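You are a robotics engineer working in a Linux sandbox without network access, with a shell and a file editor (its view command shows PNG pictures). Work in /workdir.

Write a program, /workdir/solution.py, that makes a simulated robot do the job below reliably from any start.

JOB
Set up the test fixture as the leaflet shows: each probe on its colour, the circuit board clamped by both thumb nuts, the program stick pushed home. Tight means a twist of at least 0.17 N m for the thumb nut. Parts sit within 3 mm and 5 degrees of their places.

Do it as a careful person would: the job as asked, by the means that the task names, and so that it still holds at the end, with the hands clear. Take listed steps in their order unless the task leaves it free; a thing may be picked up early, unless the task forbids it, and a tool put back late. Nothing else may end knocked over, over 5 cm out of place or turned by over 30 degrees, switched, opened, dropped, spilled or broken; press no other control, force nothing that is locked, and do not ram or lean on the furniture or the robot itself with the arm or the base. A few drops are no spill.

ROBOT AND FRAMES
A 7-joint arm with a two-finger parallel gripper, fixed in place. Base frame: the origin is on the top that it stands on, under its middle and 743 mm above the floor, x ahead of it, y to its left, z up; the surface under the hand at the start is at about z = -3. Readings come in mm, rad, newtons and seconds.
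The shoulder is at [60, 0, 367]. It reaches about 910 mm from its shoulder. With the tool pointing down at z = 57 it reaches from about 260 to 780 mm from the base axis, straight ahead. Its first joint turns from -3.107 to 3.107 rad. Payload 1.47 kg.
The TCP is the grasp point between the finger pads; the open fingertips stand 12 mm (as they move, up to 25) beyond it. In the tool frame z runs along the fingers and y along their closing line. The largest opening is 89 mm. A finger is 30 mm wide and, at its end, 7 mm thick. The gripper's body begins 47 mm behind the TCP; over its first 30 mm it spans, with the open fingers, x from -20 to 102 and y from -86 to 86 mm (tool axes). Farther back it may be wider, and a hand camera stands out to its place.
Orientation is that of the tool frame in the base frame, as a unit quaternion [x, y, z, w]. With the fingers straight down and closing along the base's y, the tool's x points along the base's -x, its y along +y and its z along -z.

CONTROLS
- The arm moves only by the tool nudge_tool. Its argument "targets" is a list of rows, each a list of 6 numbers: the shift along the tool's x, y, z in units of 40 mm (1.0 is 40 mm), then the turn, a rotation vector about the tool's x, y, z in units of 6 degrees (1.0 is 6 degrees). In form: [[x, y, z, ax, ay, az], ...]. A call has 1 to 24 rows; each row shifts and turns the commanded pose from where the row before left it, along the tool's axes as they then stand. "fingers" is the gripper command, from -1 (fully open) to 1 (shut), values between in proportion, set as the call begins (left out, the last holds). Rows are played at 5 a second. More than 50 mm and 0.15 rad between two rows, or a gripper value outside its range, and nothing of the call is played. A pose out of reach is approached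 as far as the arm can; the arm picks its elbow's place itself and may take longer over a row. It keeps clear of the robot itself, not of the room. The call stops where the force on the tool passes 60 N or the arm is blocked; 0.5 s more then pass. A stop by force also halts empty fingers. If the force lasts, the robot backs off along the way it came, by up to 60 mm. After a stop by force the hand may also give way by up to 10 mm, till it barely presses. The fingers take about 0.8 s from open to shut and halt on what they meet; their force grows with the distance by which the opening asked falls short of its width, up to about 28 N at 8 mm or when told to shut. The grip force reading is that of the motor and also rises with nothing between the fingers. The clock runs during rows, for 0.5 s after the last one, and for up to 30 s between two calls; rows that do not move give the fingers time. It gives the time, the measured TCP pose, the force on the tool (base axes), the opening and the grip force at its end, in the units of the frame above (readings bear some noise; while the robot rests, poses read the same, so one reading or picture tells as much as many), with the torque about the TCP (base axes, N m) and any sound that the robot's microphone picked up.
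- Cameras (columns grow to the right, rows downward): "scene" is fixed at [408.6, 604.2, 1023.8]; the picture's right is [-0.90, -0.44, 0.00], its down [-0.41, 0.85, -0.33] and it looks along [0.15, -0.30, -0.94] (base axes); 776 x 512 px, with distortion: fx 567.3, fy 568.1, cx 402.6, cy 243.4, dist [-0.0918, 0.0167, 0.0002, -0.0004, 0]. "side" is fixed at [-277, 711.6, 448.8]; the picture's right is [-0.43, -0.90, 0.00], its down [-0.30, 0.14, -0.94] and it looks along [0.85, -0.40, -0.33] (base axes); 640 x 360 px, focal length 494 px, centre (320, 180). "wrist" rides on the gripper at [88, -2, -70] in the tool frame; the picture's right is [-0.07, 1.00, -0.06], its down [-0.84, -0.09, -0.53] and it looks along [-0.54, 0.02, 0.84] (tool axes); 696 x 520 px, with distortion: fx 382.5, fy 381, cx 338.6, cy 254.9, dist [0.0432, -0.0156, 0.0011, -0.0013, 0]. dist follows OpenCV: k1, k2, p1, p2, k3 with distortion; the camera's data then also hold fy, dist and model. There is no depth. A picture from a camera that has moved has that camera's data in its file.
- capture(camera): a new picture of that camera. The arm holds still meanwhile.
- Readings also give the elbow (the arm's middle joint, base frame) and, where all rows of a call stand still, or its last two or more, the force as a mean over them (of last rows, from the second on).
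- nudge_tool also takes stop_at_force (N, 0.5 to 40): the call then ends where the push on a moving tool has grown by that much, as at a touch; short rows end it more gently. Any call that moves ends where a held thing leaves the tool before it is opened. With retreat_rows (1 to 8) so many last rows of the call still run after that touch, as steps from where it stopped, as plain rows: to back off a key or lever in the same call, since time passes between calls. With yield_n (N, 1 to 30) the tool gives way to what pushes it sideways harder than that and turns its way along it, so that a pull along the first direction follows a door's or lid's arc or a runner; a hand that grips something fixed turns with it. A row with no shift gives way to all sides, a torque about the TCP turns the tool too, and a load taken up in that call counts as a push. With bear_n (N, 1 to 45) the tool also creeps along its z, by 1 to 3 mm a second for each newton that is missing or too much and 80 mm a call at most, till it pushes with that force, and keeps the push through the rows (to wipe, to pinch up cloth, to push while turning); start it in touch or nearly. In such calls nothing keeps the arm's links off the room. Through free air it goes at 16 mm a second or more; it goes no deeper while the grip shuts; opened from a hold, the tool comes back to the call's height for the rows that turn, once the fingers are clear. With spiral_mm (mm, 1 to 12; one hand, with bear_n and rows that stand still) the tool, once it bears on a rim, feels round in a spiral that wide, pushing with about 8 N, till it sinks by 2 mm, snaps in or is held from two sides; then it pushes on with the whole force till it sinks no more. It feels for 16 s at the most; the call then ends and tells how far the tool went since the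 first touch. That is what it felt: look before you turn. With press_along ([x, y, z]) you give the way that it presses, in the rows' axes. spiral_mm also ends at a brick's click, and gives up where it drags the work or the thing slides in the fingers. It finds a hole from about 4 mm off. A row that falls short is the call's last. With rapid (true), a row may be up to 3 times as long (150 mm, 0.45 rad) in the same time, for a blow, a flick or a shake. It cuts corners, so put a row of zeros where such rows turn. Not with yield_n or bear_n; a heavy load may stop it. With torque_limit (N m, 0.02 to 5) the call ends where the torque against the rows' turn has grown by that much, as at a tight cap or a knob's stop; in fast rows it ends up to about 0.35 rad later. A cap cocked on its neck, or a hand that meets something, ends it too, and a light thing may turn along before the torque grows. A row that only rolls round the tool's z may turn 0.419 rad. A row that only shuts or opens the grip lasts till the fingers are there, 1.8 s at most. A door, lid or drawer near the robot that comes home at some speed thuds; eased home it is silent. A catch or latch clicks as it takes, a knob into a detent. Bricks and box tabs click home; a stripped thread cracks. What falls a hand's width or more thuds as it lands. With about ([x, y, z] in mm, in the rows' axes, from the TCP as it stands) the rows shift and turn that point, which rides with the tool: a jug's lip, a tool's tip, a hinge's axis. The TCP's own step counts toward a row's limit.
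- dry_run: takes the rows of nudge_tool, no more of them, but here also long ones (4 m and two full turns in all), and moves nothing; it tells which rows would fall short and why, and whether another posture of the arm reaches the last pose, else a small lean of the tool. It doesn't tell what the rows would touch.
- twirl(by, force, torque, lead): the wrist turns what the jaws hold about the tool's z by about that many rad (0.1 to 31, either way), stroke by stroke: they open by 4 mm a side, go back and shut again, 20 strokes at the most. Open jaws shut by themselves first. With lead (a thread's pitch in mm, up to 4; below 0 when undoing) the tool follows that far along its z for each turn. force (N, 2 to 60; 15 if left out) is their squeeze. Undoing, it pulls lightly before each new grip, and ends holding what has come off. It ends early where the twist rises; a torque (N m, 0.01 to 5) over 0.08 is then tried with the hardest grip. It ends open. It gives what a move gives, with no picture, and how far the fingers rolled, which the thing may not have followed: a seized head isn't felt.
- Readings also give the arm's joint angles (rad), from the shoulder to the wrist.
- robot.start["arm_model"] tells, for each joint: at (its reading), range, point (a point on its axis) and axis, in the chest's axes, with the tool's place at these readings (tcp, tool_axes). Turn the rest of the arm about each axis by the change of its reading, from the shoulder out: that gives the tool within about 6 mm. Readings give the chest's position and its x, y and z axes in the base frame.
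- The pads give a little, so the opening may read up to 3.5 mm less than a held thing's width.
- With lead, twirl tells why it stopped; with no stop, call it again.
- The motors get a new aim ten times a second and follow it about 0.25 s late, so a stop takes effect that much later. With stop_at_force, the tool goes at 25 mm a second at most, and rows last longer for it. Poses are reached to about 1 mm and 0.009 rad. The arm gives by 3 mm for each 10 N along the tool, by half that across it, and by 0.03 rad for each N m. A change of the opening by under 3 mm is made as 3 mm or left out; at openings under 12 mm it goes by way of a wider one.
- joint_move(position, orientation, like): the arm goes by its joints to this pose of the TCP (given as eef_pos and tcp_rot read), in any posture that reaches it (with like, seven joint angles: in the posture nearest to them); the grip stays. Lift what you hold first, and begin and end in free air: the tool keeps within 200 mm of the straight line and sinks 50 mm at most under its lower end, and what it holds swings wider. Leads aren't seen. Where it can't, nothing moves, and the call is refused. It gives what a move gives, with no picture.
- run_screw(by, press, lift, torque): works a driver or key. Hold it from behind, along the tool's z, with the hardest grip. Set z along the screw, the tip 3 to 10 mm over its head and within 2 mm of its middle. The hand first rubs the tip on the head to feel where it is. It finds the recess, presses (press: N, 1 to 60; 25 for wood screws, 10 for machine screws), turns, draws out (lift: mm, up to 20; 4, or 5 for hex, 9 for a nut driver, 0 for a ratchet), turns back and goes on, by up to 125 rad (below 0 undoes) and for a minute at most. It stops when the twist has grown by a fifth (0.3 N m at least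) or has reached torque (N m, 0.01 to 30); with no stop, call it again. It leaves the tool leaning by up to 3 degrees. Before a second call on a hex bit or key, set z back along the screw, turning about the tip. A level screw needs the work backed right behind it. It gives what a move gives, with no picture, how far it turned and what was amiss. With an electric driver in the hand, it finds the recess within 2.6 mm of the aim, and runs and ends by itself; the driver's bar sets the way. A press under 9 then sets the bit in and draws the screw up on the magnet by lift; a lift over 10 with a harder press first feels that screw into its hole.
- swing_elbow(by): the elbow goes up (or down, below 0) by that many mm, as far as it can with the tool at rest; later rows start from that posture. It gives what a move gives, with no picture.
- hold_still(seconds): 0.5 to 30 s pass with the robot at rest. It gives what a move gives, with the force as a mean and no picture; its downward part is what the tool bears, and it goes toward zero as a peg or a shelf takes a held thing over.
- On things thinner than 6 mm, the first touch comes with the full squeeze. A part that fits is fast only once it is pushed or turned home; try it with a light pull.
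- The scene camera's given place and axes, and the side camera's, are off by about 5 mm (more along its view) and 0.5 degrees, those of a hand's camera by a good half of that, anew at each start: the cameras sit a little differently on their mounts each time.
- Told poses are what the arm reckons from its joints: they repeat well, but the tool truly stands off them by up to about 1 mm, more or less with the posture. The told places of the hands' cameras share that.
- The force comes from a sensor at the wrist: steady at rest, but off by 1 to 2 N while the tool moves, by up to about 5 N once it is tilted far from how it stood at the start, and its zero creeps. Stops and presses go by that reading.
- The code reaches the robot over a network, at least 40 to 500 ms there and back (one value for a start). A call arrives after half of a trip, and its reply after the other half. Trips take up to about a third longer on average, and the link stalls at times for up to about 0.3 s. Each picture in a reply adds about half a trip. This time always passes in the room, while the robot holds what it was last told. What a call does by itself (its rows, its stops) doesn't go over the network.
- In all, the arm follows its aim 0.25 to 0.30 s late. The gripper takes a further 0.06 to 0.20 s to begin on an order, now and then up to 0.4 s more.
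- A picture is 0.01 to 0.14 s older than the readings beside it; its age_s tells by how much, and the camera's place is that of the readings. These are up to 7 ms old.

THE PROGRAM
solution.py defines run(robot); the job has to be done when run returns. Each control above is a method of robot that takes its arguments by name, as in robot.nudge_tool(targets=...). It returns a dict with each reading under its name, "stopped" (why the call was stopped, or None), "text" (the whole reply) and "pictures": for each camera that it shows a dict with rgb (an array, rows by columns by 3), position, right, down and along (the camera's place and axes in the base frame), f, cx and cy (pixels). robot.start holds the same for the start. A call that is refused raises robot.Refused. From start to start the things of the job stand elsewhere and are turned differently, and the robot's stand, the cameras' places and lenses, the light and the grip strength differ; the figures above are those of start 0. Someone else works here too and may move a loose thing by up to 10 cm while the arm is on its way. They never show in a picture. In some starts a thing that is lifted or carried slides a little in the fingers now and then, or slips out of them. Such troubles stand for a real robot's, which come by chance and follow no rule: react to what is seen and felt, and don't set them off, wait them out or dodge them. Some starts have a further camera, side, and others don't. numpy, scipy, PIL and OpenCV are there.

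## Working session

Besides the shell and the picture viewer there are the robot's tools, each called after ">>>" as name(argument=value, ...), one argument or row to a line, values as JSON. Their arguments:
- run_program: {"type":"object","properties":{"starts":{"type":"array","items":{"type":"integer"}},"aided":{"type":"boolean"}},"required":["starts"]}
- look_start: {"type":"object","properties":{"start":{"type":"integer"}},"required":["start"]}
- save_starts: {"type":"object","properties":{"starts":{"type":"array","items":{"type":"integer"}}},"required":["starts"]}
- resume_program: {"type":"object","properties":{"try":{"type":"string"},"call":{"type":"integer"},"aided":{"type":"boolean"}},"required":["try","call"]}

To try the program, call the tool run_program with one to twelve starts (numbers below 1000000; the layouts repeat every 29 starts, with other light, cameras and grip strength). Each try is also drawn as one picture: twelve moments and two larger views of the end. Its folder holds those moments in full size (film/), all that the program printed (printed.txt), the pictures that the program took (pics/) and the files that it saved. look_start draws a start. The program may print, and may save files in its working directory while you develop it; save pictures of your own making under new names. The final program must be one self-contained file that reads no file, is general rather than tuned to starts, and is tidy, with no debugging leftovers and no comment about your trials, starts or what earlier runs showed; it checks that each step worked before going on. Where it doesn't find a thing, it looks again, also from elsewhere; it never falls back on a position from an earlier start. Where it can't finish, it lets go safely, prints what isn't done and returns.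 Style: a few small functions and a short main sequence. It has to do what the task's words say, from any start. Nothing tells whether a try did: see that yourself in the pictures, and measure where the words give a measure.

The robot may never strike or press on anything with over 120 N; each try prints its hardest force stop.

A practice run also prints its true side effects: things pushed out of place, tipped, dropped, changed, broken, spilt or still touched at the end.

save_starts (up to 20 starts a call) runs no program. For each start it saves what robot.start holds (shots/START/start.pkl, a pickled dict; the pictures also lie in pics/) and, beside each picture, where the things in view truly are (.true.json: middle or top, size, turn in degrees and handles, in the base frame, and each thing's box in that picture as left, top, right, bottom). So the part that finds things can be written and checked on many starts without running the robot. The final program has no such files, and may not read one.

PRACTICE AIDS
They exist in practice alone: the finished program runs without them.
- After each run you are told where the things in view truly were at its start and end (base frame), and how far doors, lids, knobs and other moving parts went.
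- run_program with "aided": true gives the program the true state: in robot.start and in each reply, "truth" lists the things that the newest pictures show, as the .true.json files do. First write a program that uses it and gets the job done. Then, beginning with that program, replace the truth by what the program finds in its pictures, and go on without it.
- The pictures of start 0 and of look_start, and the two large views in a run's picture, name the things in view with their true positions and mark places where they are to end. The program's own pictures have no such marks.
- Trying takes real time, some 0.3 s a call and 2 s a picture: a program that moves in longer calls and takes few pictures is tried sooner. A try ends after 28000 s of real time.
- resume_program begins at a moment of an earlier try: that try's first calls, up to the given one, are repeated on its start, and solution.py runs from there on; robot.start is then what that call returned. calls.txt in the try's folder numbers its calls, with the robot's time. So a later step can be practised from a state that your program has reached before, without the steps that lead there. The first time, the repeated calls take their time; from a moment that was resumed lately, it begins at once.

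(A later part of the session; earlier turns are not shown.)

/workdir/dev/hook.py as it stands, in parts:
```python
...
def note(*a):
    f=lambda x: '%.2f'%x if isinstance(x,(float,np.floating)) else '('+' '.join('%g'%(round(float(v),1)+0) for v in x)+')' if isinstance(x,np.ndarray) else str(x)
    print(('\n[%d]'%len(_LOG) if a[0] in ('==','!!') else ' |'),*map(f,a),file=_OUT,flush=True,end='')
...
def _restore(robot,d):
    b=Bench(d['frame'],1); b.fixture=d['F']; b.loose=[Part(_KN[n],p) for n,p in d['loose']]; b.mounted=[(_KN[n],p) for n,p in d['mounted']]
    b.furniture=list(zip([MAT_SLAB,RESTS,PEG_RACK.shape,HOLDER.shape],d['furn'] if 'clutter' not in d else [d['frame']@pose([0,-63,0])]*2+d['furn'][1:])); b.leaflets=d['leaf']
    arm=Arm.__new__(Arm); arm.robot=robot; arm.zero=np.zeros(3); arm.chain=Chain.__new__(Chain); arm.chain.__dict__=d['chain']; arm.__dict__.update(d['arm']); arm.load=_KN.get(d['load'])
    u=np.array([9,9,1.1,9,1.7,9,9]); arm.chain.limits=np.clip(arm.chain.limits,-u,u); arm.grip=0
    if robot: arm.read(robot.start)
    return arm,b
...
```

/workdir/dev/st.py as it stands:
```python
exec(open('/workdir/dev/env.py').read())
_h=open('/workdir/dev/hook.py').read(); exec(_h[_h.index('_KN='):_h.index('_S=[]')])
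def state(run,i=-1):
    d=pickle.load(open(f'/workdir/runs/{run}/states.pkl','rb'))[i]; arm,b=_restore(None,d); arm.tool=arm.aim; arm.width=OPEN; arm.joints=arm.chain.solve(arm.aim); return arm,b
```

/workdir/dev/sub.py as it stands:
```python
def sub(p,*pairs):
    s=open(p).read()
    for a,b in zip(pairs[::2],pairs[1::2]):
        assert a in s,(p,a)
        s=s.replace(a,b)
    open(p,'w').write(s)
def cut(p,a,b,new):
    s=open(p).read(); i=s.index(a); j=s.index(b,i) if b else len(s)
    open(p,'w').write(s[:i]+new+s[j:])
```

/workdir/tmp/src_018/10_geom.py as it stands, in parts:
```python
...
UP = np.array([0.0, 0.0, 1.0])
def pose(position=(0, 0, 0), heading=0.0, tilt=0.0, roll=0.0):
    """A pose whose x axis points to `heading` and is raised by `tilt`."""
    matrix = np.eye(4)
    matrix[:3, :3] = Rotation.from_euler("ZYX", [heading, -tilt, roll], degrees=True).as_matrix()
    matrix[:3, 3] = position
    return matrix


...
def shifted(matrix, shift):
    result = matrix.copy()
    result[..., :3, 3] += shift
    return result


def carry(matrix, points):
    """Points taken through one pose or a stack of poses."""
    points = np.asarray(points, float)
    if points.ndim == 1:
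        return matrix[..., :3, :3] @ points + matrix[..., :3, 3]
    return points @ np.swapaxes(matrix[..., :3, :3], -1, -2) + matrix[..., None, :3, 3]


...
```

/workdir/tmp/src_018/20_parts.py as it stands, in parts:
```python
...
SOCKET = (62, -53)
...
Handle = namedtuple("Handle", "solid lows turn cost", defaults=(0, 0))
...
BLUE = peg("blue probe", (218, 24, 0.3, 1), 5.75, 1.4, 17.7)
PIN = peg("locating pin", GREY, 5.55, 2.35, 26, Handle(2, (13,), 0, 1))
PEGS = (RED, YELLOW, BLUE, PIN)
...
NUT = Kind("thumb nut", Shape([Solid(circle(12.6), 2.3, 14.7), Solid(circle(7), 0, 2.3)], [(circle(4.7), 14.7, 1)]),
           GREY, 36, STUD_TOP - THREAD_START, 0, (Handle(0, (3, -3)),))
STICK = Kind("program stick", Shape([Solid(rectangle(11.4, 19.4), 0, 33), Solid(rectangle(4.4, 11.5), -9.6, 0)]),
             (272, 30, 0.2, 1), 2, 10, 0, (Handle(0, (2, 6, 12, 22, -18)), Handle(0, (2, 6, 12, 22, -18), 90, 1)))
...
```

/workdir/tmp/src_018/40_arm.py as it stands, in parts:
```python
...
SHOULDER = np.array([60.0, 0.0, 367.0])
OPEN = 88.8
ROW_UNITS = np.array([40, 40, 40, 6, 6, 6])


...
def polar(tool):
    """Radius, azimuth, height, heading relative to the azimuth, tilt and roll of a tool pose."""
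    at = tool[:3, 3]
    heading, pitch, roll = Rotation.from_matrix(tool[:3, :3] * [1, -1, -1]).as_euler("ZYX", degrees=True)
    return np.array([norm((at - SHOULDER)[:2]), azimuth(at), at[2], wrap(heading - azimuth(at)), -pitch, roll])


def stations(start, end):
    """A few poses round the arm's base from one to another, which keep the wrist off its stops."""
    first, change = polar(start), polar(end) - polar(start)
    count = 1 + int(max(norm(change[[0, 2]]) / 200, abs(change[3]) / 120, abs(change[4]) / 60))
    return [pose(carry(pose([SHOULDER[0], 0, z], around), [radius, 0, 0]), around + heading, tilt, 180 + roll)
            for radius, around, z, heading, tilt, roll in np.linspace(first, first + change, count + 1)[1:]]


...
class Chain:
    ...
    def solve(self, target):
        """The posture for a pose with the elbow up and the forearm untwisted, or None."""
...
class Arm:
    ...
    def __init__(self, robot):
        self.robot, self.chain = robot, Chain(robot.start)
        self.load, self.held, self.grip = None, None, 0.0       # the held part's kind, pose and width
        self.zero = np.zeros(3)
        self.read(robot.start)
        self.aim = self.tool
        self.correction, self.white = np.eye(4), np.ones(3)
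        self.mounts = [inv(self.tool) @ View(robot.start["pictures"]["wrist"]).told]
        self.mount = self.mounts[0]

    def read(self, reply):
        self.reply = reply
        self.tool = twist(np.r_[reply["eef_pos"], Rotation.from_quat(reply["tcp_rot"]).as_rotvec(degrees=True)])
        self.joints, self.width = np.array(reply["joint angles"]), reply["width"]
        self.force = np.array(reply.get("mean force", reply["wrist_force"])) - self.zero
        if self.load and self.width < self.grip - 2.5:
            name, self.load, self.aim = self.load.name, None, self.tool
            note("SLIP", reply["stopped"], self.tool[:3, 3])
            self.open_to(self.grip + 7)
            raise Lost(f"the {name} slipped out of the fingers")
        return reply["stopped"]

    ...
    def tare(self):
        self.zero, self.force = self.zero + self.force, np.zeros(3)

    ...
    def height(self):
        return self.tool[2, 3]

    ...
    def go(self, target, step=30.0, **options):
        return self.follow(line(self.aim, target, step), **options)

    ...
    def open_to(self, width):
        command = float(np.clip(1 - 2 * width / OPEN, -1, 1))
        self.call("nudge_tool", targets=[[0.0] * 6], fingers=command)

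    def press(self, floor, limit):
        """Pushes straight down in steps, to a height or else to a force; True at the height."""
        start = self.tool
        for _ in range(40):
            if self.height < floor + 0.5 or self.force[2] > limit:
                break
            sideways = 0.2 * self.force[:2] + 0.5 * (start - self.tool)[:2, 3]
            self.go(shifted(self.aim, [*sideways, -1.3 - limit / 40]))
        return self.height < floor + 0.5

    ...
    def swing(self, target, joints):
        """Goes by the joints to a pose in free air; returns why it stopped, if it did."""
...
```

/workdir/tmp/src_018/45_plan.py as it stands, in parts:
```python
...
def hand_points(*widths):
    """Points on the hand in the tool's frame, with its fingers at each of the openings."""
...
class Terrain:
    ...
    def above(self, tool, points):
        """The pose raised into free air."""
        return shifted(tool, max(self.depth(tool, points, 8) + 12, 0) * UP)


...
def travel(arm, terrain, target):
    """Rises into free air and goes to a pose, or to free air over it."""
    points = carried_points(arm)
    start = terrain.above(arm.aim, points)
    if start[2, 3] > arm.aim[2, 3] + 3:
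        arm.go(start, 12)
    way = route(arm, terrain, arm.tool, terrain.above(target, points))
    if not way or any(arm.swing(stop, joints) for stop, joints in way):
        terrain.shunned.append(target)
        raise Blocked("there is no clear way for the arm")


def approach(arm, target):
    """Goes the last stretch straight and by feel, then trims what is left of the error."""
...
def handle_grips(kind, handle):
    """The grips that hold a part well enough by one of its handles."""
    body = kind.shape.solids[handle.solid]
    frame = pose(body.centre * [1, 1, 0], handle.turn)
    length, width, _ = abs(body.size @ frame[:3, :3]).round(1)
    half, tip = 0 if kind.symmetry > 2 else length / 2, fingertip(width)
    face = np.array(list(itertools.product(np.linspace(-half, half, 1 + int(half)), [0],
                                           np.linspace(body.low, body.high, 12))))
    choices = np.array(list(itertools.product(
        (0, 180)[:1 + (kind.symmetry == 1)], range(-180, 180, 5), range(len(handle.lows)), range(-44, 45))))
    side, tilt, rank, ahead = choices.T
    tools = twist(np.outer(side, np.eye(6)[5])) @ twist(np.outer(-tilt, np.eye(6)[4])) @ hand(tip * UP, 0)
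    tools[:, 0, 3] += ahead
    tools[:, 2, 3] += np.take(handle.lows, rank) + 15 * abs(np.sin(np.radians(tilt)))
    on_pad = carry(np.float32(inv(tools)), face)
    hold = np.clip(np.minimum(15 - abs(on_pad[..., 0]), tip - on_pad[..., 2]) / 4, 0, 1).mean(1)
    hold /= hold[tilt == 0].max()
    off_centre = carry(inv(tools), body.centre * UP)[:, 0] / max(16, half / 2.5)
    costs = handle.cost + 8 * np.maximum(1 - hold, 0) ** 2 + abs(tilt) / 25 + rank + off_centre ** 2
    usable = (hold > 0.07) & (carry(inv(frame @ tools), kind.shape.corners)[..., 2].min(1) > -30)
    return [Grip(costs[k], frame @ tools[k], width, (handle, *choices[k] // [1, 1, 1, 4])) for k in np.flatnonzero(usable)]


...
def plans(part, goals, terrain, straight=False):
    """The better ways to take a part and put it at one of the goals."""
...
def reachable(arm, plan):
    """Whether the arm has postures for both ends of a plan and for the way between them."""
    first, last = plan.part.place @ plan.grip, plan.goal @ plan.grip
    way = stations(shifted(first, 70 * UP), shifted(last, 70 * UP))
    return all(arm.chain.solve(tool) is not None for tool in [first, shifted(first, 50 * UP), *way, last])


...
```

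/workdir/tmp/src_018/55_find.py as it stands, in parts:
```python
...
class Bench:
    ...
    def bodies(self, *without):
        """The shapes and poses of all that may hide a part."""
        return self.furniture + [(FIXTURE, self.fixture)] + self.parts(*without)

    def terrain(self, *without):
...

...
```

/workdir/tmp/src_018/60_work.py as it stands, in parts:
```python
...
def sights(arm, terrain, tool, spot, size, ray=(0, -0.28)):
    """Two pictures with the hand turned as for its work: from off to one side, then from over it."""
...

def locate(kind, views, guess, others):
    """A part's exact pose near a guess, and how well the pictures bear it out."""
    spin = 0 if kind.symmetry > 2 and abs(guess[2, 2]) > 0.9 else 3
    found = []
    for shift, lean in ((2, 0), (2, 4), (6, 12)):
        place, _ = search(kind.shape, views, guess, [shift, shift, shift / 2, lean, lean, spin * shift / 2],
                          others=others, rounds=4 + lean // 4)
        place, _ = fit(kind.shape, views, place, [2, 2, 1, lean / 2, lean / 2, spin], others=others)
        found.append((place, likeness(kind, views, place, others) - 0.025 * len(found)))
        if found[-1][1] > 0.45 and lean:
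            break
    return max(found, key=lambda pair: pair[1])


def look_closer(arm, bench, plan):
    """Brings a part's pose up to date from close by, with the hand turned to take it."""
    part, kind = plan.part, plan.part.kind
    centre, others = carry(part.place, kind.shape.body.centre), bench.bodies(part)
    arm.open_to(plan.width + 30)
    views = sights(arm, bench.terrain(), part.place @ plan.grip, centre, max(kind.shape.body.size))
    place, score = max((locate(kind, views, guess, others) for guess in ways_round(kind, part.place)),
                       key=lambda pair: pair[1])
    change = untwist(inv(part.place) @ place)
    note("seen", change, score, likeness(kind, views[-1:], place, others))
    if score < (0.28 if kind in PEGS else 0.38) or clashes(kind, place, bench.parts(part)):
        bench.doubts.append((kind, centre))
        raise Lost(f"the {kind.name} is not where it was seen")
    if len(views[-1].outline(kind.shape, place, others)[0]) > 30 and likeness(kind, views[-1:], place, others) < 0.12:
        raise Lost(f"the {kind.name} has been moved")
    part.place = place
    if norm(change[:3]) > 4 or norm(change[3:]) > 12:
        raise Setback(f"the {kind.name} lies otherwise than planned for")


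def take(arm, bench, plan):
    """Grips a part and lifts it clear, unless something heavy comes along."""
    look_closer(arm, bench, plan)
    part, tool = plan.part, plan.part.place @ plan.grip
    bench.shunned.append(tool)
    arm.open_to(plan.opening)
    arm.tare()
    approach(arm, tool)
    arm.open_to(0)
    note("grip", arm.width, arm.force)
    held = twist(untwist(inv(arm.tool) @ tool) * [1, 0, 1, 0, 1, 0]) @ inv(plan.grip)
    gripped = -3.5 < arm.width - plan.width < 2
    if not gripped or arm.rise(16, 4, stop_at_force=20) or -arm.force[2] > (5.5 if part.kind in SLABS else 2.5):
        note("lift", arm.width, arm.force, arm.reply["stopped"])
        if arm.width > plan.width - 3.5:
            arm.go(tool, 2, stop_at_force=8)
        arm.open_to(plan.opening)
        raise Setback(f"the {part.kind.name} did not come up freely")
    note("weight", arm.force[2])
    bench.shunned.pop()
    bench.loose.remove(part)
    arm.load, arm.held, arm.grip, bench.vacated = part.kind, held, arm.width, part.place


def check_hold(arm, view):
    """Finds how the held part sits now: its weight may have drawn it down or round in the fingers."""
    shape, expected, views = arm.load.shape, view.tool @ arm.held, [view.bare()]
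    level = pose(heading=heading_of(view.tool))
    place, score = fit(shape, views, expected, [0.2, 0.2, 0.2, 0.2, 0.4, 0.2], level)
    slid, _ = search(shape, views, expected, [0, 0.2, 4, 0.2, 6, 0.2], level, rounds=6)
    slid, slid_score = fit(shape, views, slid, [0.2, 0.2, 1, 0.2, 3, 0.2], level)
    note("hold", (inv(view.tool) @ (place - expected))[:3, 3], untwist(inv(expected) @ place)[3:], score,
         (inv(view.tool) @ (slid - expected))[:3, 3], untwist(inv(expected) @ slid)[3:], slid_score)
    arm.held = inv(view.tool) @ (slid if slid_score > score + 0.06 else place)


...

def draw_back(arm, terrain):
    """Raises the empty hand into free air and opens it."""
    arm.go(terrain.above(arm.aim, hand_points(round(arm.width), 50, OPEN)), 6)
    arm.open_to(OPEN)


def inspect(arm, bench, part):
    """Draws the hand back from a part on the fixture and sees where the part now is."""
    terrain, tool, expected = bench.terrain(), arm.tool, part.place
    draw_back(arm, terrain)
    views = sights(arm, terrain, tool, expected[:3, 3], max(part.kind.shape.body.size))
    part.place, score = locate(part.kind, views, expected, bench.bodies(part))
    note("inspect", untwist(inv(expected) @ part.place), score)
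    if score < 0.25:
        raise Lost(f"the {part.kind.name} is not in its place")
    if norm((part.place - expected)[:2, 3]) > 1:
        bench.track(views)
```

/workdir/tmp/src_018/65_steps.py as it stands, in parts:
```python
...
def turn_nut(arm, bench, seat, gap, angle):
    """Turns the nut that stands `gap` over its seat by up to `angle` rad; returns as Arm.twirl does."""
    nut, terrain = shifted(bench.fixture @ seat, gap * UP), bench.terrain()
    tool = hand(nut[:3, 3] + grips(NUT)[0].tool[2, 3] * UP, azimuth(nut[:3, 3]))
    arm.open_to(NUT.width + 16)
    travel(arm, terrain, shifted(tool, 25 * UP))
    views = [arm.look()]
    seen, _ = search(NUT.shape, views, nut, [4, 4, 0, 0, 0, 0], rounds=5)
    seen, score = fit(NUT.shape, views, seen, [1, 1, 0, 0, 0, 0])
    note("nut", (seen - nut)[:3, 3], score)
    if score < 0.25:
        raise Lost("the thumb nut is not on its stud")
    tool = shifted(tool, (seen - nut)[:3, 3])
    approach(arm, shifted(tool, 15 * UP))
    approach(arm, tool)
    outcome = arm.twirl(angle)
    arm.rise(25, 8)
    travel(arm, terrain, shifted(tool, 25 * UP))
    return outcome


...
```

```bash
cd /workdir && python - <<'E'
import sys; sys.path.insert(0,'dev')
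from sub import *
sub('src/40_arm.py',
'''    count = 1 + int(max(norm(change[[0, 2]]) / 200, abs(change[3]) / 120, abs(change[4]) / 60))''',
'''    tilt = max(abs(first[4]), abs(first[4] + change[4]))
    count = 1 + int(max(norm(change[[0, 2]]) / 200, abs(change[3]) / max(120 - 2 * tilt, 35), abs(change[4]) / 30))''',
'''        self.zero = np.zeros(3)
        self.read(robot.start)''','''        self.zero, self.snapped = np.zeros(3), False
        self.read(robot.start)''',
'''        if self.load and self.width < self.grip - 2.5:''','''        self.snapped |= "snap" in str(reply.get("heard"))
        if reply.get("heard"): note("heard", reply["heard"])
        if self.load and self.width < self.grip - 2.5:''',
'''        self.zero, self.force = self.zero + self.force, np.zeros(3)''','''        """Starts feeling and listening afresh."""
        self.zero, self.force, self.snapped = self.zero + self.force, np.zeros(3), False''',
'''to a height or else to a force; True at the height."""''','''to a height or else to a force or a snap; True at the height."""''',
'''if self.height < floor + 0.5 or self.force[2] > limit:''','''if self.height < floor + 0.5 or self.force[2] > limit or self.snapped:''')
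sub('dev/hook.py',"arm.grip=0","arm.grip=0; arm.snapped=False")
sub('src/20_parts.py','Handle(2, (13,), 0, 1)','Handle(2, (13,), 0, 9)')
sub('src/45_plan.py',
'''    if not way or any(arm.swing(stop, joints) for stop, joints in way):''',
'''    if not way or any(arm.swing(stop, joints) and (joints[3] > FOLDED or arm.go(stop, 20, stop_at_force=15))
                      for stop, joints in way):''',
'8 * np.maximum(1 - hold, 0) ** 2','2.5 * np.log(np.clip(hold, 0.05, 1)) ** 2')
sub('src/40_arm.py','OPEN = 88.8\n','OPEN = 88.8\nFOLDED = 2.85       # rad of the elbow, beyond which the hand may come near the arm itself\n')
cut('src/60_work.py','def draw_back','def inspect','')
sub('src/60_work.py','def locate(','''def set_jaws(arm, terrain, width=OPEN):
    """Raises the empty hand until its fingers have room to move, and sets their opening."""
    clear = terrain.above(arm.aim, hand_points(*np.linspace(arm.width, width, 3).round()))
    if clear[2, 3] > arm.aim[2, 3] + 3:
        arm.go(clear, 6)
    if abs(arm.width - width) > 3:
        arm.open_to(width)


def locate(''',
'''    centre, others = carry(part.place, kind.shape.body.centre), bench.bodies(part)
    arm.open_to(plan.width + 30)
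    views = sights(arm, bench.terrain(), ''','''    centre, others, terrain = carry(part.place, kind.shape.body.centre), bench.bodies(part), bench.terrain()
    set_jaws(arm, terrain, plan.width + 30)
    views = sights(arm, terrain, ''',
'''    approach(arm, tool)
    arm.open_to(0)''','''    approach(arm, tool)
    if abs(part.place[2, 2]) < 0.7 and not arm.press(arm.height - 3.5, 1.5):      # as deep a grip as the floor allows
        arm.go(shifted(arm.tool, 0.8 * UP))
    note("deeper", (arm.tool - tool)[:3, 3])
    arm.open_to(0)''',
'slid_score > score + 0.06','slid_score > max(score + 0.06, 0.25)',
'draw_back(arm, terrain)','set_jaws(arm, terrain)')
sub('src/65_steps.py','    arm.open_to(NUT.width + 16)\n','    set_jaws(arm, terrain, NUT.width + 16)\n',
'    draw_back(arm, terrain)\n    arm.open_to(0)\n','    set_jaws(arm, terrain, 0)\n','draw_back(','set_jaws(')
E
cat > tmp/t.py <<'E'
exec(open('/workdir/dev/st.py').read())
for r in sys.argv[1:]:
    arm,b=state(r,17); part=[p for p in b.loose if p.kind is STICK][0]; goal=b.fixture@pose([*SOCKET,0],90)
    P=sorted(plans(part,[goal],b.terrain(part)),key=lambda p:p.cost); seen=set()
    for p in P:
        a,c=polar(part.place@p.grip),polar(p.goal@p.grip); k=round(a[4])
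        if k not in seen: seen.add(k); print(r,round(p.cost,1),a.round()[[0,3,4]],c.round()[[0,3,4]],p.width,reachable(arm,p),arm.chain.solve(part.place@p.grip),arm.chain.solve(p.goal@p.grip))
E
export OMP_NUM_THREADS=1; python tmp/t.py 018_start1 018_start8 > tmp/o1.txt & python tmp/t.py 018_start26 017_start33 > tmp/o2.txt; wait; cat tmp/o1.txt tmp/o2.txt
```

```text
018_start1 14.7 [ 373. -119.  -16.] [ 391. -117.   75.] 19.4 True [0.79 0.46 0.14 2.5  1.33 0.18 0.78] [ 0.89  1.11 -0.09  1.55 -0.6   1.66  2.8 ]
018_start1 15.1 [ 372. -118.  -21.] [ 391. -117.   70.] 19.4 True [0.79 0.46 0.09 2.49 1.49 0.28 0.58] [ 0.87  1.03 -0.09  1.64 -0.59  1.57  2.8 ]
018_start1 15.2 [ 371. -118.  -31.] [ 391. -117.   60.] 19.4 True [0.68 0.47 0.06 2.49 1.61 0.47 0.35] [ 0.83  0.88 -0.08  1.8  -0.57  1.38  2.79]
018_start1 15.5 [ 371. -118.  -26.] [ 391. -117.   65.] 19.4 True [0.74 0.46 0.07 2.49 1.57 0.38 0.44] [ 0.85  0.96 -0.09  1.72 -0.58  1.47  2.8 ]
018_start26 11.0 [400. -14. -13.] [ 421. -113.   75.] 19.4 True [0.82 0.54 0.02 2.27 0.09 0.56 0.15] [ 0.91  1.14 -0.1   1.48 -0.65  1.66  2.74]
018_start26 11.9 [405. -14. -28.] [ 421. -113.   60.] 19.4 True [0.79 0.69 0.02 1.98 0.11 0.96 0.11] [ 0.85  0.92 -0.09  1.72 -0.62  1.39  2.74]
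018_start26 11.9 [402. -14. -18.] [ 421. -113.   70.] 19.4 True [0.81 0.58 0.02 2.18 0.1  0.69 0.13] [ 0.89  1.06 -0.1   1.56 -0.64  1.57  2.74]
018_start26 11.9 [403. -14. -23.] [ 421. -113.   65.] 19.4 True [0.8  0.63 0.02 2.08 0.11 0.83 0.12] [ 0.87  0.99 -0.1   1.65 -0.63  1.48  2.74]
018_start26 12.2 [406. -14. -33.] [ 421. -113.   55.] 19.4 True [0.78 0.75 0.02 1.88 0.11 1.08 0.11] [ 0.83  0.85 -0.09  1.8  -0.61  1.3   2.73]
017_start33 13.2 [372.  15.  50.] [405.  59. -40.] 19.4 True [ 0.64  1.08 -0.    2.69 -0.4  -1.44 -0.3 ] [ 0.74  0.67 -0.07  2.01 -0.51  1.05 -0.41]
017_start33 14.0 [372.  15.  55.] [405.  60. -35.] 19.4 True [ 0.66  1.18 -0.02  2.64 -0.43 -1.58 -0.3 ] [ 0.71  0.61 -0.07  2.08 -0.5   0.95 -0.44]
017_start33 14.4 [ 377. -165.  -25.] [ 406. -121.   65.] 19.4 True [ 0.72  0.61  0.04  2.76 -0.25 -0.64  2.95] [ 0.86  1.   -0.08  1.61 -0.55  1.53  2.78]
017_start33 14.5 [ 378. -165.  -20.] [ 406. -121.   70.] 19.4 True [ 0.73  0.54  0.06  2.73 -0.23 -0.47  2.97] [ 0.88  1.08 -0.09  1.52 -0.56  1.63  2.78]
017_start33 14.9 [ 380. -165.  -15.] [ 406. -121.   75.] 19.4 True [ 0.75  0.5   0.07  2.69 -0.19 -0.3   2.97] [ 0.89  1.16 -0.09  1.43 -0.57  1.72  2.77]
```

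```bash
cd /workdir && wc -l src/*.py && cat dev/mk.sh && cat src/60_work.py src/65_steps.py
```

```text
  166 src/10_geom.py
   89 src/20_parts.py
  239 src/30_vision.py
  234 src/40_arm.py
  199 src/45_plan.py
  145 src/50_bench.py
  228 src/55_find.py
   83 src/58_choose.py
  167 src/60_work.py
  216 src/65_steps.py
 1766 total
cd /workdir; cat src/[1-6]*.py $@ dev/hook.py > solution.py; python -m py_compile solution.py && python dev/names.py
# ---------------------------------------------------------------- taking and putting

def sights(arm, terrain, tool, spot, size, ray=(0, -0.28)):
    """Two pictures with the hand turned as for its work: from off to one side, then from over it."""
    points, views = carried_points(arm), []
    aside = [aimed(arm, tool, spot, distance + 0.4 * size, way)
             for way in (ray, (0.45, 0), (-0.45, 0)) for distance in (135, 160, 190, 230)]
    for at in sorted(aside, key=lambda at: (np.isinf(strain(at)), terrain.depth(at, points, 8) > -8))[:6]:
        with suppress(Blocked):
            travel(arm, terrain, at)
            views.append(arm.look())
            break
    travel(arm, terrain, shifted(tool, 25 * UP))
    return views + [arm.look()]


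def set_jaws(arm, terrain, width=OPEN):
    """Raises the empty hand until its fingers have room to move, and sets their opening."""
    clear = terrain.above(arm.aim, hand_points(*np.linspace(arm.width, width, 3).round()))
    if clear[2, 3] > arm.aim[2, 3] + 3:
        arm.go(clear, 6)
    if abs(arm.width - width) > 3:
        arm.open_to(width)


def locate(kind, views, guess, others):
    """A part's exact pose near a guess, and how well the pictures bear it out."""
    spin = 0 if kind.symmetry > 2 and abs(guess[2, 2]) > 0.9 else 3
    found = []
    for shift, lean in ((2, 0), (2, 4), (6, 12)):
        place, _ = search(kind.shape, views, guess, [shift, shift, shift / 2, lean, lean, spin * shift / 2],
                          others=others, rounds=4 + lean // 4)
        place, _ = fit(kind.shape, views, place, [2, 2, 1, lean / 2, lean / 2, spin], others=others)
        found.append((place, likeness(kind, views, place, others) - 0.025 * len(found)))
        if found[-1][1] > 0.45 and lean:
            break
    return max(found, key=lambda pair: pair[1])


def look_closer(arm, bench, plan):
    """Brings a part's pose up to date from close by, with the hand turned to take it."""
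    part, kind = plan.part, plan.part.kind
    centre, others, terrain = carry(part.place, kind.shape.body.centre), bench.bodies(part), bench.terrain()
    set_jaws(arm, terrain, plan.width + 30)
    views = sights(arm, terrain, part.place @ plan.grip, centre, max(kind.shape.body.size))
    place, score = max((locate(kind, views, guess, others) for guess in ways_round(kind, part.place)),
                       key=lambda pair: pair[1])
    change = untwist(inv(part.place) @ place)
    note("seen", change, score, likeness(kind, views[-1:], place, others))
    if score < (0.28 if kind in PEGS else 0.38) or clashes(kind, place, bench.parts(part)):
        bench.doubts.append((kind, centre))
        raise Lost(f"the {kind.name} is not where it was seen")
    if len(views[-1].outline(kind.shape, place, others)[0]) > 30 and likeness(kind, views[-1:], place, others) < 0.12:
        raise Lost(f"the {kind.name} has been moved")
    part.place = place
    if norm(change[:3]) > 4 or norm(change[3:]) > 12:
        raise Setback(f"the {kind.name} lies otherwise than planned for")


def take(arm, bench, plan):
    """Grips a part and lifts it clear, unless something heavy comes along."""
    look_closer(arm, bench, plan)
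    part, tool = plan.part, plan.part.place @ plan.grip
    bench.shunned.append(tool)
    arm.open_to(plan.opening)
    arm.tare()
    approach(arm, tool)
    if abs(part.place[2, 2]) < 0.7 and not arm.press(arm.height - 3.5, 1.5):      # as deep a grip as the floor allows
        arm.go(shifted(arm.tool, 0.8 * UP))
    note("deeper", (arm.tool - tool)[:3, 3])
    arm.open_to(0)
    note("grip", arm.width, arm.force)
    held = twist(untwist(inv(arm.tool) @ tool) * [1, 0, 1, 0, 1, 0]) @ inv(plan.grip)
    gripped = -3.5 < arm.width - plan.width < 2
    if not gripped or arm.rise(16, 4, stop_at_force=20) or -arm.force[2] > (5.5 if part.kind in SLABS else 2.5):
        note("lift", arm.width, arm.force, arm.reply["stopped"])
        if arm.width > plan.width - 3.5:
            arm.go(tool, 2, stop_at_force=8)
        arm.open_to(plan.opening)
        raise Setback(f"the {part.kind.name} did not come up freely")
    note("weight", arm.force[2])
    bench.shunned.pop()
    bench.loose.remove(part)
    arm.load, arm.held, arm.grip, bench.vacated = part.kind, held, arm.width, part.place


def check_hold(arm, view):
    """Finds how the held part sits now: its weight may have drawn it down or round in the fingers."""
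    shape, expected, views = arm.load.shape, view.tool @ arm.held, [view.bare()]
    level = pose(heading=heading_of(view.tool))
    place, score = fit(shape, views, expected, [0.2, 0.2, 0.2, 0.2, 0.4, 0.2], level)
    slid, _ = search(shape, views, expected, [0, 0.2, 4, 0.2, 6, 0.2], level, rounds=6)
    slid, slid_score = fit(shape, views, slid, [0.2, 0.2, 1, 0.2, 3, 0.2], level)
    note("hold", (inv(view.tool) @ (place - expected))[:3, 3], untwist(inv(expected) @ place)[3:], score,
         (inv(view.tool) @ (slid - expected))[:3, 3], untwist(inv(expected) @ slid)[3:], slid_score)
    arm.held = inv(view.tool) @ (slid if slid_score > max(score + 0.06, 0.25) else place)


def lower(arm, tool, short=0.0):
    """Lowers the held part over its guides, to `short` over a pose, feeling for them if it is held up."""
    kind, floor = arm.load, tool[2, 3] + short
    approach(arm, shifted(tool, (max(kind.entry, short) + 2) * UP))
    arm.tare()
    for _ in range(4):
        free = arm.press(max(arm.height - 7, floor), 14 if kind is STICK else 8)
        note("press", (arm.tool - tool)[:3, 3], arm.force)
        if free and arm.height > floor + 0.5:
            arm.rise(floor - arm.height - 1.5 * (not short), 1.8, stop_at_force=8)
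            note("down", (arm.tool - tool)[:3, 3], arm.force)
        arm.relax()
        if arm.height < floor + (8 if kind is STICK else 1.8):
            return
        if not free:
            arm.feel_round()
            note("spiral", (arm.tool - tool)[:3, 3])
    if arm.height > floor + min(kind.entry / 2, 6):
        raise Setback(f"the {kind.name} did not go in")


def let_go(arm):
    arm.load = None
    arm.open_to(arm.grip + GAPS[-1][0])


def put_aside(arm, bench, goal):
    """Sets the held part down on the mat or in a slot."""
    kind = arm.load
    travel(arm, bench.terrain(), goal @ inv(arm.held))
    check_hold(arm, arm.look())
    tool = goal @ inv(arm.held)
    if kind in PEGS + (STICK,) and lean_of(goal) < 10:
        lower(arm, tool)
    else:
        arm.go(shifted(tool, -1.5 * UP), 1.5, stop_at_force=4)
    let_go(arm)
    bench.loose.append(Part(kind, goal))


def bring(arm, bench, goal):
    """Carries the held part over its place on the fixture and lowers it there."""
    kind, seat = arm.load, inv(bench.fixture) @ goal
    tool = goal @ inv(arm.held)
    beside = (0.5 * np.sign(tool[:3, 1] @ bench.fixture[:3, 1]), -0.1) if kind in SLABS else (0, -0.2)
    views = sights(arm, bench.terrain(), tool, carry(bench.fixture, [0, -15, 0]), 130, beside)
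    check_hold(arm, views[-1])
    bench.track(views)
    tool = bench.fixture @ seat @ inv(arm.held)
    (cost,), (short,) = placings(tool[None], bench.terrain(), arm.grip, kind.drop)
    note("place", cost, short)
    if np.isinf(cost):
        raise Setback(f"the {kind.name} has shifted too far in the fingers")
    lower(arm, tool, short)


def inspect(arm, bench, part):
    """Draws the hand back from a part on the fixture and sees where the part now is."""
    terrain, tool, expected = bench.terrain(), arm.tool, part.place
    set_jaws(arm, terrain)
    views = sights(arm, terrain, tool, expected[:3, 3], max(part.kind.shape.body.size))
    part.place, score = locate(part.kind, views, expected, bench.bodies(part))
    note("inspect", untwist(inv(expected) @ part.place), score)
    if score < 0.25:
        raise Lost(f"the {part.kind.name} is not in its place")
    if norm((part.place - expected)[:2, 3]) > 1:
        bench.track(views)


# ---------------------------------------------------------------- nuts and stick

def start_thread(arm, bench, goal):
    """Sets the held nut on its stud, gives it a first turn and pulls lightly; returns its pose."""
    turn, lift = 150, THREAD_START - NUT_SEAT
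    wound = pose(heading=turn / 2 - polar(goal @ inv(arm.held))[3])
    start = inv(bench.fixture) @ shifted(goal, lift * UP) @ wound
    bring(arm, bench, bench.fixture @ start)
    arm.press(arm.height - 4, 5)
    arm.go(arm.aim @ pose(heading=turn))
    arm.relax()
    height = arm.height
    arm.rise(3.5, 1)
    note("pull", arm.height - height, arm.force)
    if arm.force[2] > -2.5:
        raise Setback("the thumb nut has not caught its thread")
    arm.relax()
    bench.fixture = shifted(bench.fixture, (arm.tool @ arm.held - bench.fixture @ start)[:3, 3] * [1, 1, 0])
    return shifted(bench.fixture @ start, -PITCH * turn / 360 * UP)


def turn_nut(arm, bench, seat, gap, angle):
    """Turns the nut that stands `gap` over its seat by up to `angle` rad; returns as Arm.twirl does."""
    nut, terrain = shifted(bench.fixture @ seat, gap * UP), bench.terrain()
    tool = hand(nut[:3, 3] + grips(NUT)[0].tool[2, 3] * UP, azimuth(nut[:3, 3]))
    set_jaws(arm, terrain, NUT.width + 16)
    travel(arm, terrain, shifted(tool, 25 * UP))
    views = [arm.look()]
    seen, _ = search(NUT.shape, views, nut, [4, 4, 0, 0, 0, 0], rounds=5)
    seen, score = fit(NUT.shape, views, seen, [1, 1, 0, 0, 0, 0])
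    note("nut", (seen - nut)[:3, 3], score)
    if score < 0.25:
        raise Lost("the thumb nut is not on its stud")
    tool = shifted(tool, (seen - nut)[:3, 3])
    approach(arm, shifted(tool, 15 * UP))
    approach(arm, tool)
    outcome = arm.twirl(angle)
    arm.rise(25, 8)
    travel(arm, terrain, shifted(tool, 25 * UP))
    return outcome


def run_down(arm, bench, seat, gap):
    """Screws a nut down to the bridge but no further, since one nut alone would tip it."""
    for _ in range(6):
        if gap > 0.35:
            rolled, _ = turn_nut(arm, bench, seat, gap, (gap - 0.2) / PITCH * 2 * np.pi)
            gap -= PITCH * rolled / (2 * np.pi)


def tighten(arm, bench, _):
    """Tightens the nuts in turn, until one is tight and the other then gives no more."""
    other_tight = False
    for stud in STUDS[::-1] * 4:
        rolled, tight = turn_nut(arm, bench, pose([*stud, NUT_SEAT]), 0, 6)
        if tight and other_tight and rolled < 0.3:
            return True
        other_tight = tight
    raise Setback("the thumb nuts did not come tight")


def push_home(arm, bench, seat):
    """Presses on the stick's end with the shut fingertips."""
    spot = (bench.fixture @ seat)[:3, 3] + (STICK.shape.body.high + fingertip(0)) * UP
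    terrain = bench.terrain()
    tools = np.array([hand(spot + 13 * UP, heading) for heading in range(0, 360, 15)])
    tool = tools[terrain.cost(tools, hand_points(0)).argmin()]
    set_jaws(arm, terrain, 0)
    travel(arm, terrain, tool)
    approach(arm, tool)
    arm.tare()
    arm.press(spot[2] - 4, 45)
    note("home", arm.tool[:3, 3] - spot, arm.force)
    arm.relax()


# ---------------------------------------------------------------- the steps

def fetch(arm, bench, step):
    """Moves a part to the step's seat, or first moves one to where that becomes possible."""
    plan = choose(arm, bench, step.kind, bench.fixture @ step.seat)
    note("==", plan.part.kind.name, plan.cost, plan.final, arm.reply["clock"])
    take(arm, bench, plan)
    if not plan.final:
        put_aside(arm, bench, plan.goal)
    elif step.kind is NUT:
        bench.loose.append(Part(NUT, start_thread(arm, bench, plan.goal)))
        let_go(arm)
    else:
        bring(arm, bench, plan.goal)
        part = Part(step.kind, arm.tool @ arm.held if step.kind is STICK else bench.fixture @ step.seat)
        bench.loose.append(part)
        let_go(arm)
        inspect(arm, bench, part)


def on_guides(bench, step):
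    """The part that is in line with the step's seat and how high it stands over it, or None and infinity."""
    for part in bench.loose:
        for place in inv(bench.fixture @ step.seat) @ part.place @ part.kind.turns if part.kind is step.kind else ():
            error = untwist(place)
            if norm(error[:2]) < 2.5 and norm(error[3:]) < (4 if part.kind in SLABS else 12):
                return part, error[2]
    return None, np.inf


def mount(arm, bench, step):
    """Takes a step further, from whatever state it is in; True once its part is seated."""
    part, gap = on_guides(bench, step)
    if part and step.kind in (NUT, STICK):
        if step.kind is NUT:
            run_down(arm, bench, step.seat, gap)
        else:
            push_home(arm, bench, step.seat)
        part.place = bench.fixture @ step.seat
        inspect(arm, bench, part)
        part, gap = on_guides(bench, step)
    elif gap > 2:
        fetch(arm, bench, step)
    if gap <= 2:
        bench.loose.remove(part)
        bench.mounted.append(step)
    return gap <= 2


def secure_pegs(arm, bench, _):
    """Puts a peg that hangs on the rack's edge into a hole, before it falls; True once there is none."""
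    half = PEG_RACK.shape.body.size[:2] / 2
    hanging = [part for shape, rack in bench.furniture for part in bench.loose
               if shape is PEG_RACK.shape and part.kind in PEGS and lean_of(part.place) < 30
               and 0 < (abs(carry(inv(rack) @ part.place, 3 * UP)[:2]) - half).max() < 5.6]
    for part in hanging:
        slots = free_slots(bench, part.kind)[::-1]      # the holder first, so that the rack is not jogged
        if len(hanging) == 1:
            slots.sort(key=lambda slot: norm((slot - part.place)[:3, 3]))
        for slot in slots:
            if plan := best_plan(arm, bench, [part], [slot]):
                note("==", "secure", part.kind.name, plan.cost)
                take(arm, bench, plan)
                put_aside(arm, bench, plan.goal)
                return False
    return True


def free_hand(arm, bench):
    """Puts down what the hand holds: in a clear place (True) or, failing that, gently where it is (False)."""
    with suppress(Setback):
        if arm.load:
            put_aside(arm, bench, parking(arm, bench))
        return True
    with suppress(Setback):
        if arm.load:
            arm.rise(-arm.height, 3, stop_at_force=4)
            let_go(arm)
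    return False


def look_anew(arm, bench, step):
    """Surveys the bench again, for the fixture and for every part that is not yet mounted."""
    set_jaws(arm, bench.terrain())
    arm.rise(60)
    views = survey(arm, bench) + survey(arm, bench)
    try:
        bench.track(views)
    except Lost:
        found = find_fixture(arm)
        bench.fixture = shifted(found, (bench.fixture - found)[2, 3] * UP)
        bench.track(views)
    bench.update(views, step)


def persist(arm, bench, attempt, step=None):
    """Repeats an attempt until it is done, freeing the hand and looking anew after setbacks."""
    unsure = 0
    for _ in range(14):
        try:
            if unsure >= 3:
                look_anew(arm, bench, step)
                unsure = 0
            if attempt(arm, bench, step):
                return True
        except Setback as setback:
            print(f"Setback: {setback}")
            note("!!", setback)
            unsure += 1 if free_hand(arm, bench) and not isinstance(setback, Lost) else 3
    return False


def leaflet_order(ring_kinds):
    """The job as a list of a name, an attempt and its step."""
    steps = [Step(kind, pose([*ring, 0])) for kind in (RED, YELLOW, BLUE)
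             for ring, ring_kind in zip(RINGS, ring_kinds) if ring_kind is kind]
    steps += [Step(PIN, pose([*hole, 0])) for hole in PIN_HOLES] + [Step(SLEEVE, pose([*stud, 0])) for stud in STUDS]
    steps += [Step(PLATE, pose(14 * UP)), Step(BOARD, pose(19 * UP)), Step(BRIDGE, pose(20.6 * UP))]
    steps += [Step(NUT, pose([*stud, NUT_SEAT])) for stud in STUDS]
    return ([(f"fit a {step.kind.name}", mount, step) for step in steps]
            + [("tighten the thumb nuts", tighten, None),
               ("push the program stick home", mount, Step(STICK, pose([*SOCKET, 0], 90)))])


def run(robot):
    arm = Arm(robot)
    for _ in range(3):
        with suppress(Setback):
            bench, ring_kinds = explore(arm)
            break
    else:
        print("Nothing is done: the fixture was not found.")
        return
    persist(arm, bench, secure_pegs)
    todo = leaflet_order(ring_kinds)
    while todo and persist(arm, bench, *todo[0][1:]):
        todo.pop(0)
    set_jaws(arm, bench.terrain())
    arm.rise(150)
    print("Not done: " + ", ".join(name for name, _, _ in todo) if todo else "The fixture is set up.")
```

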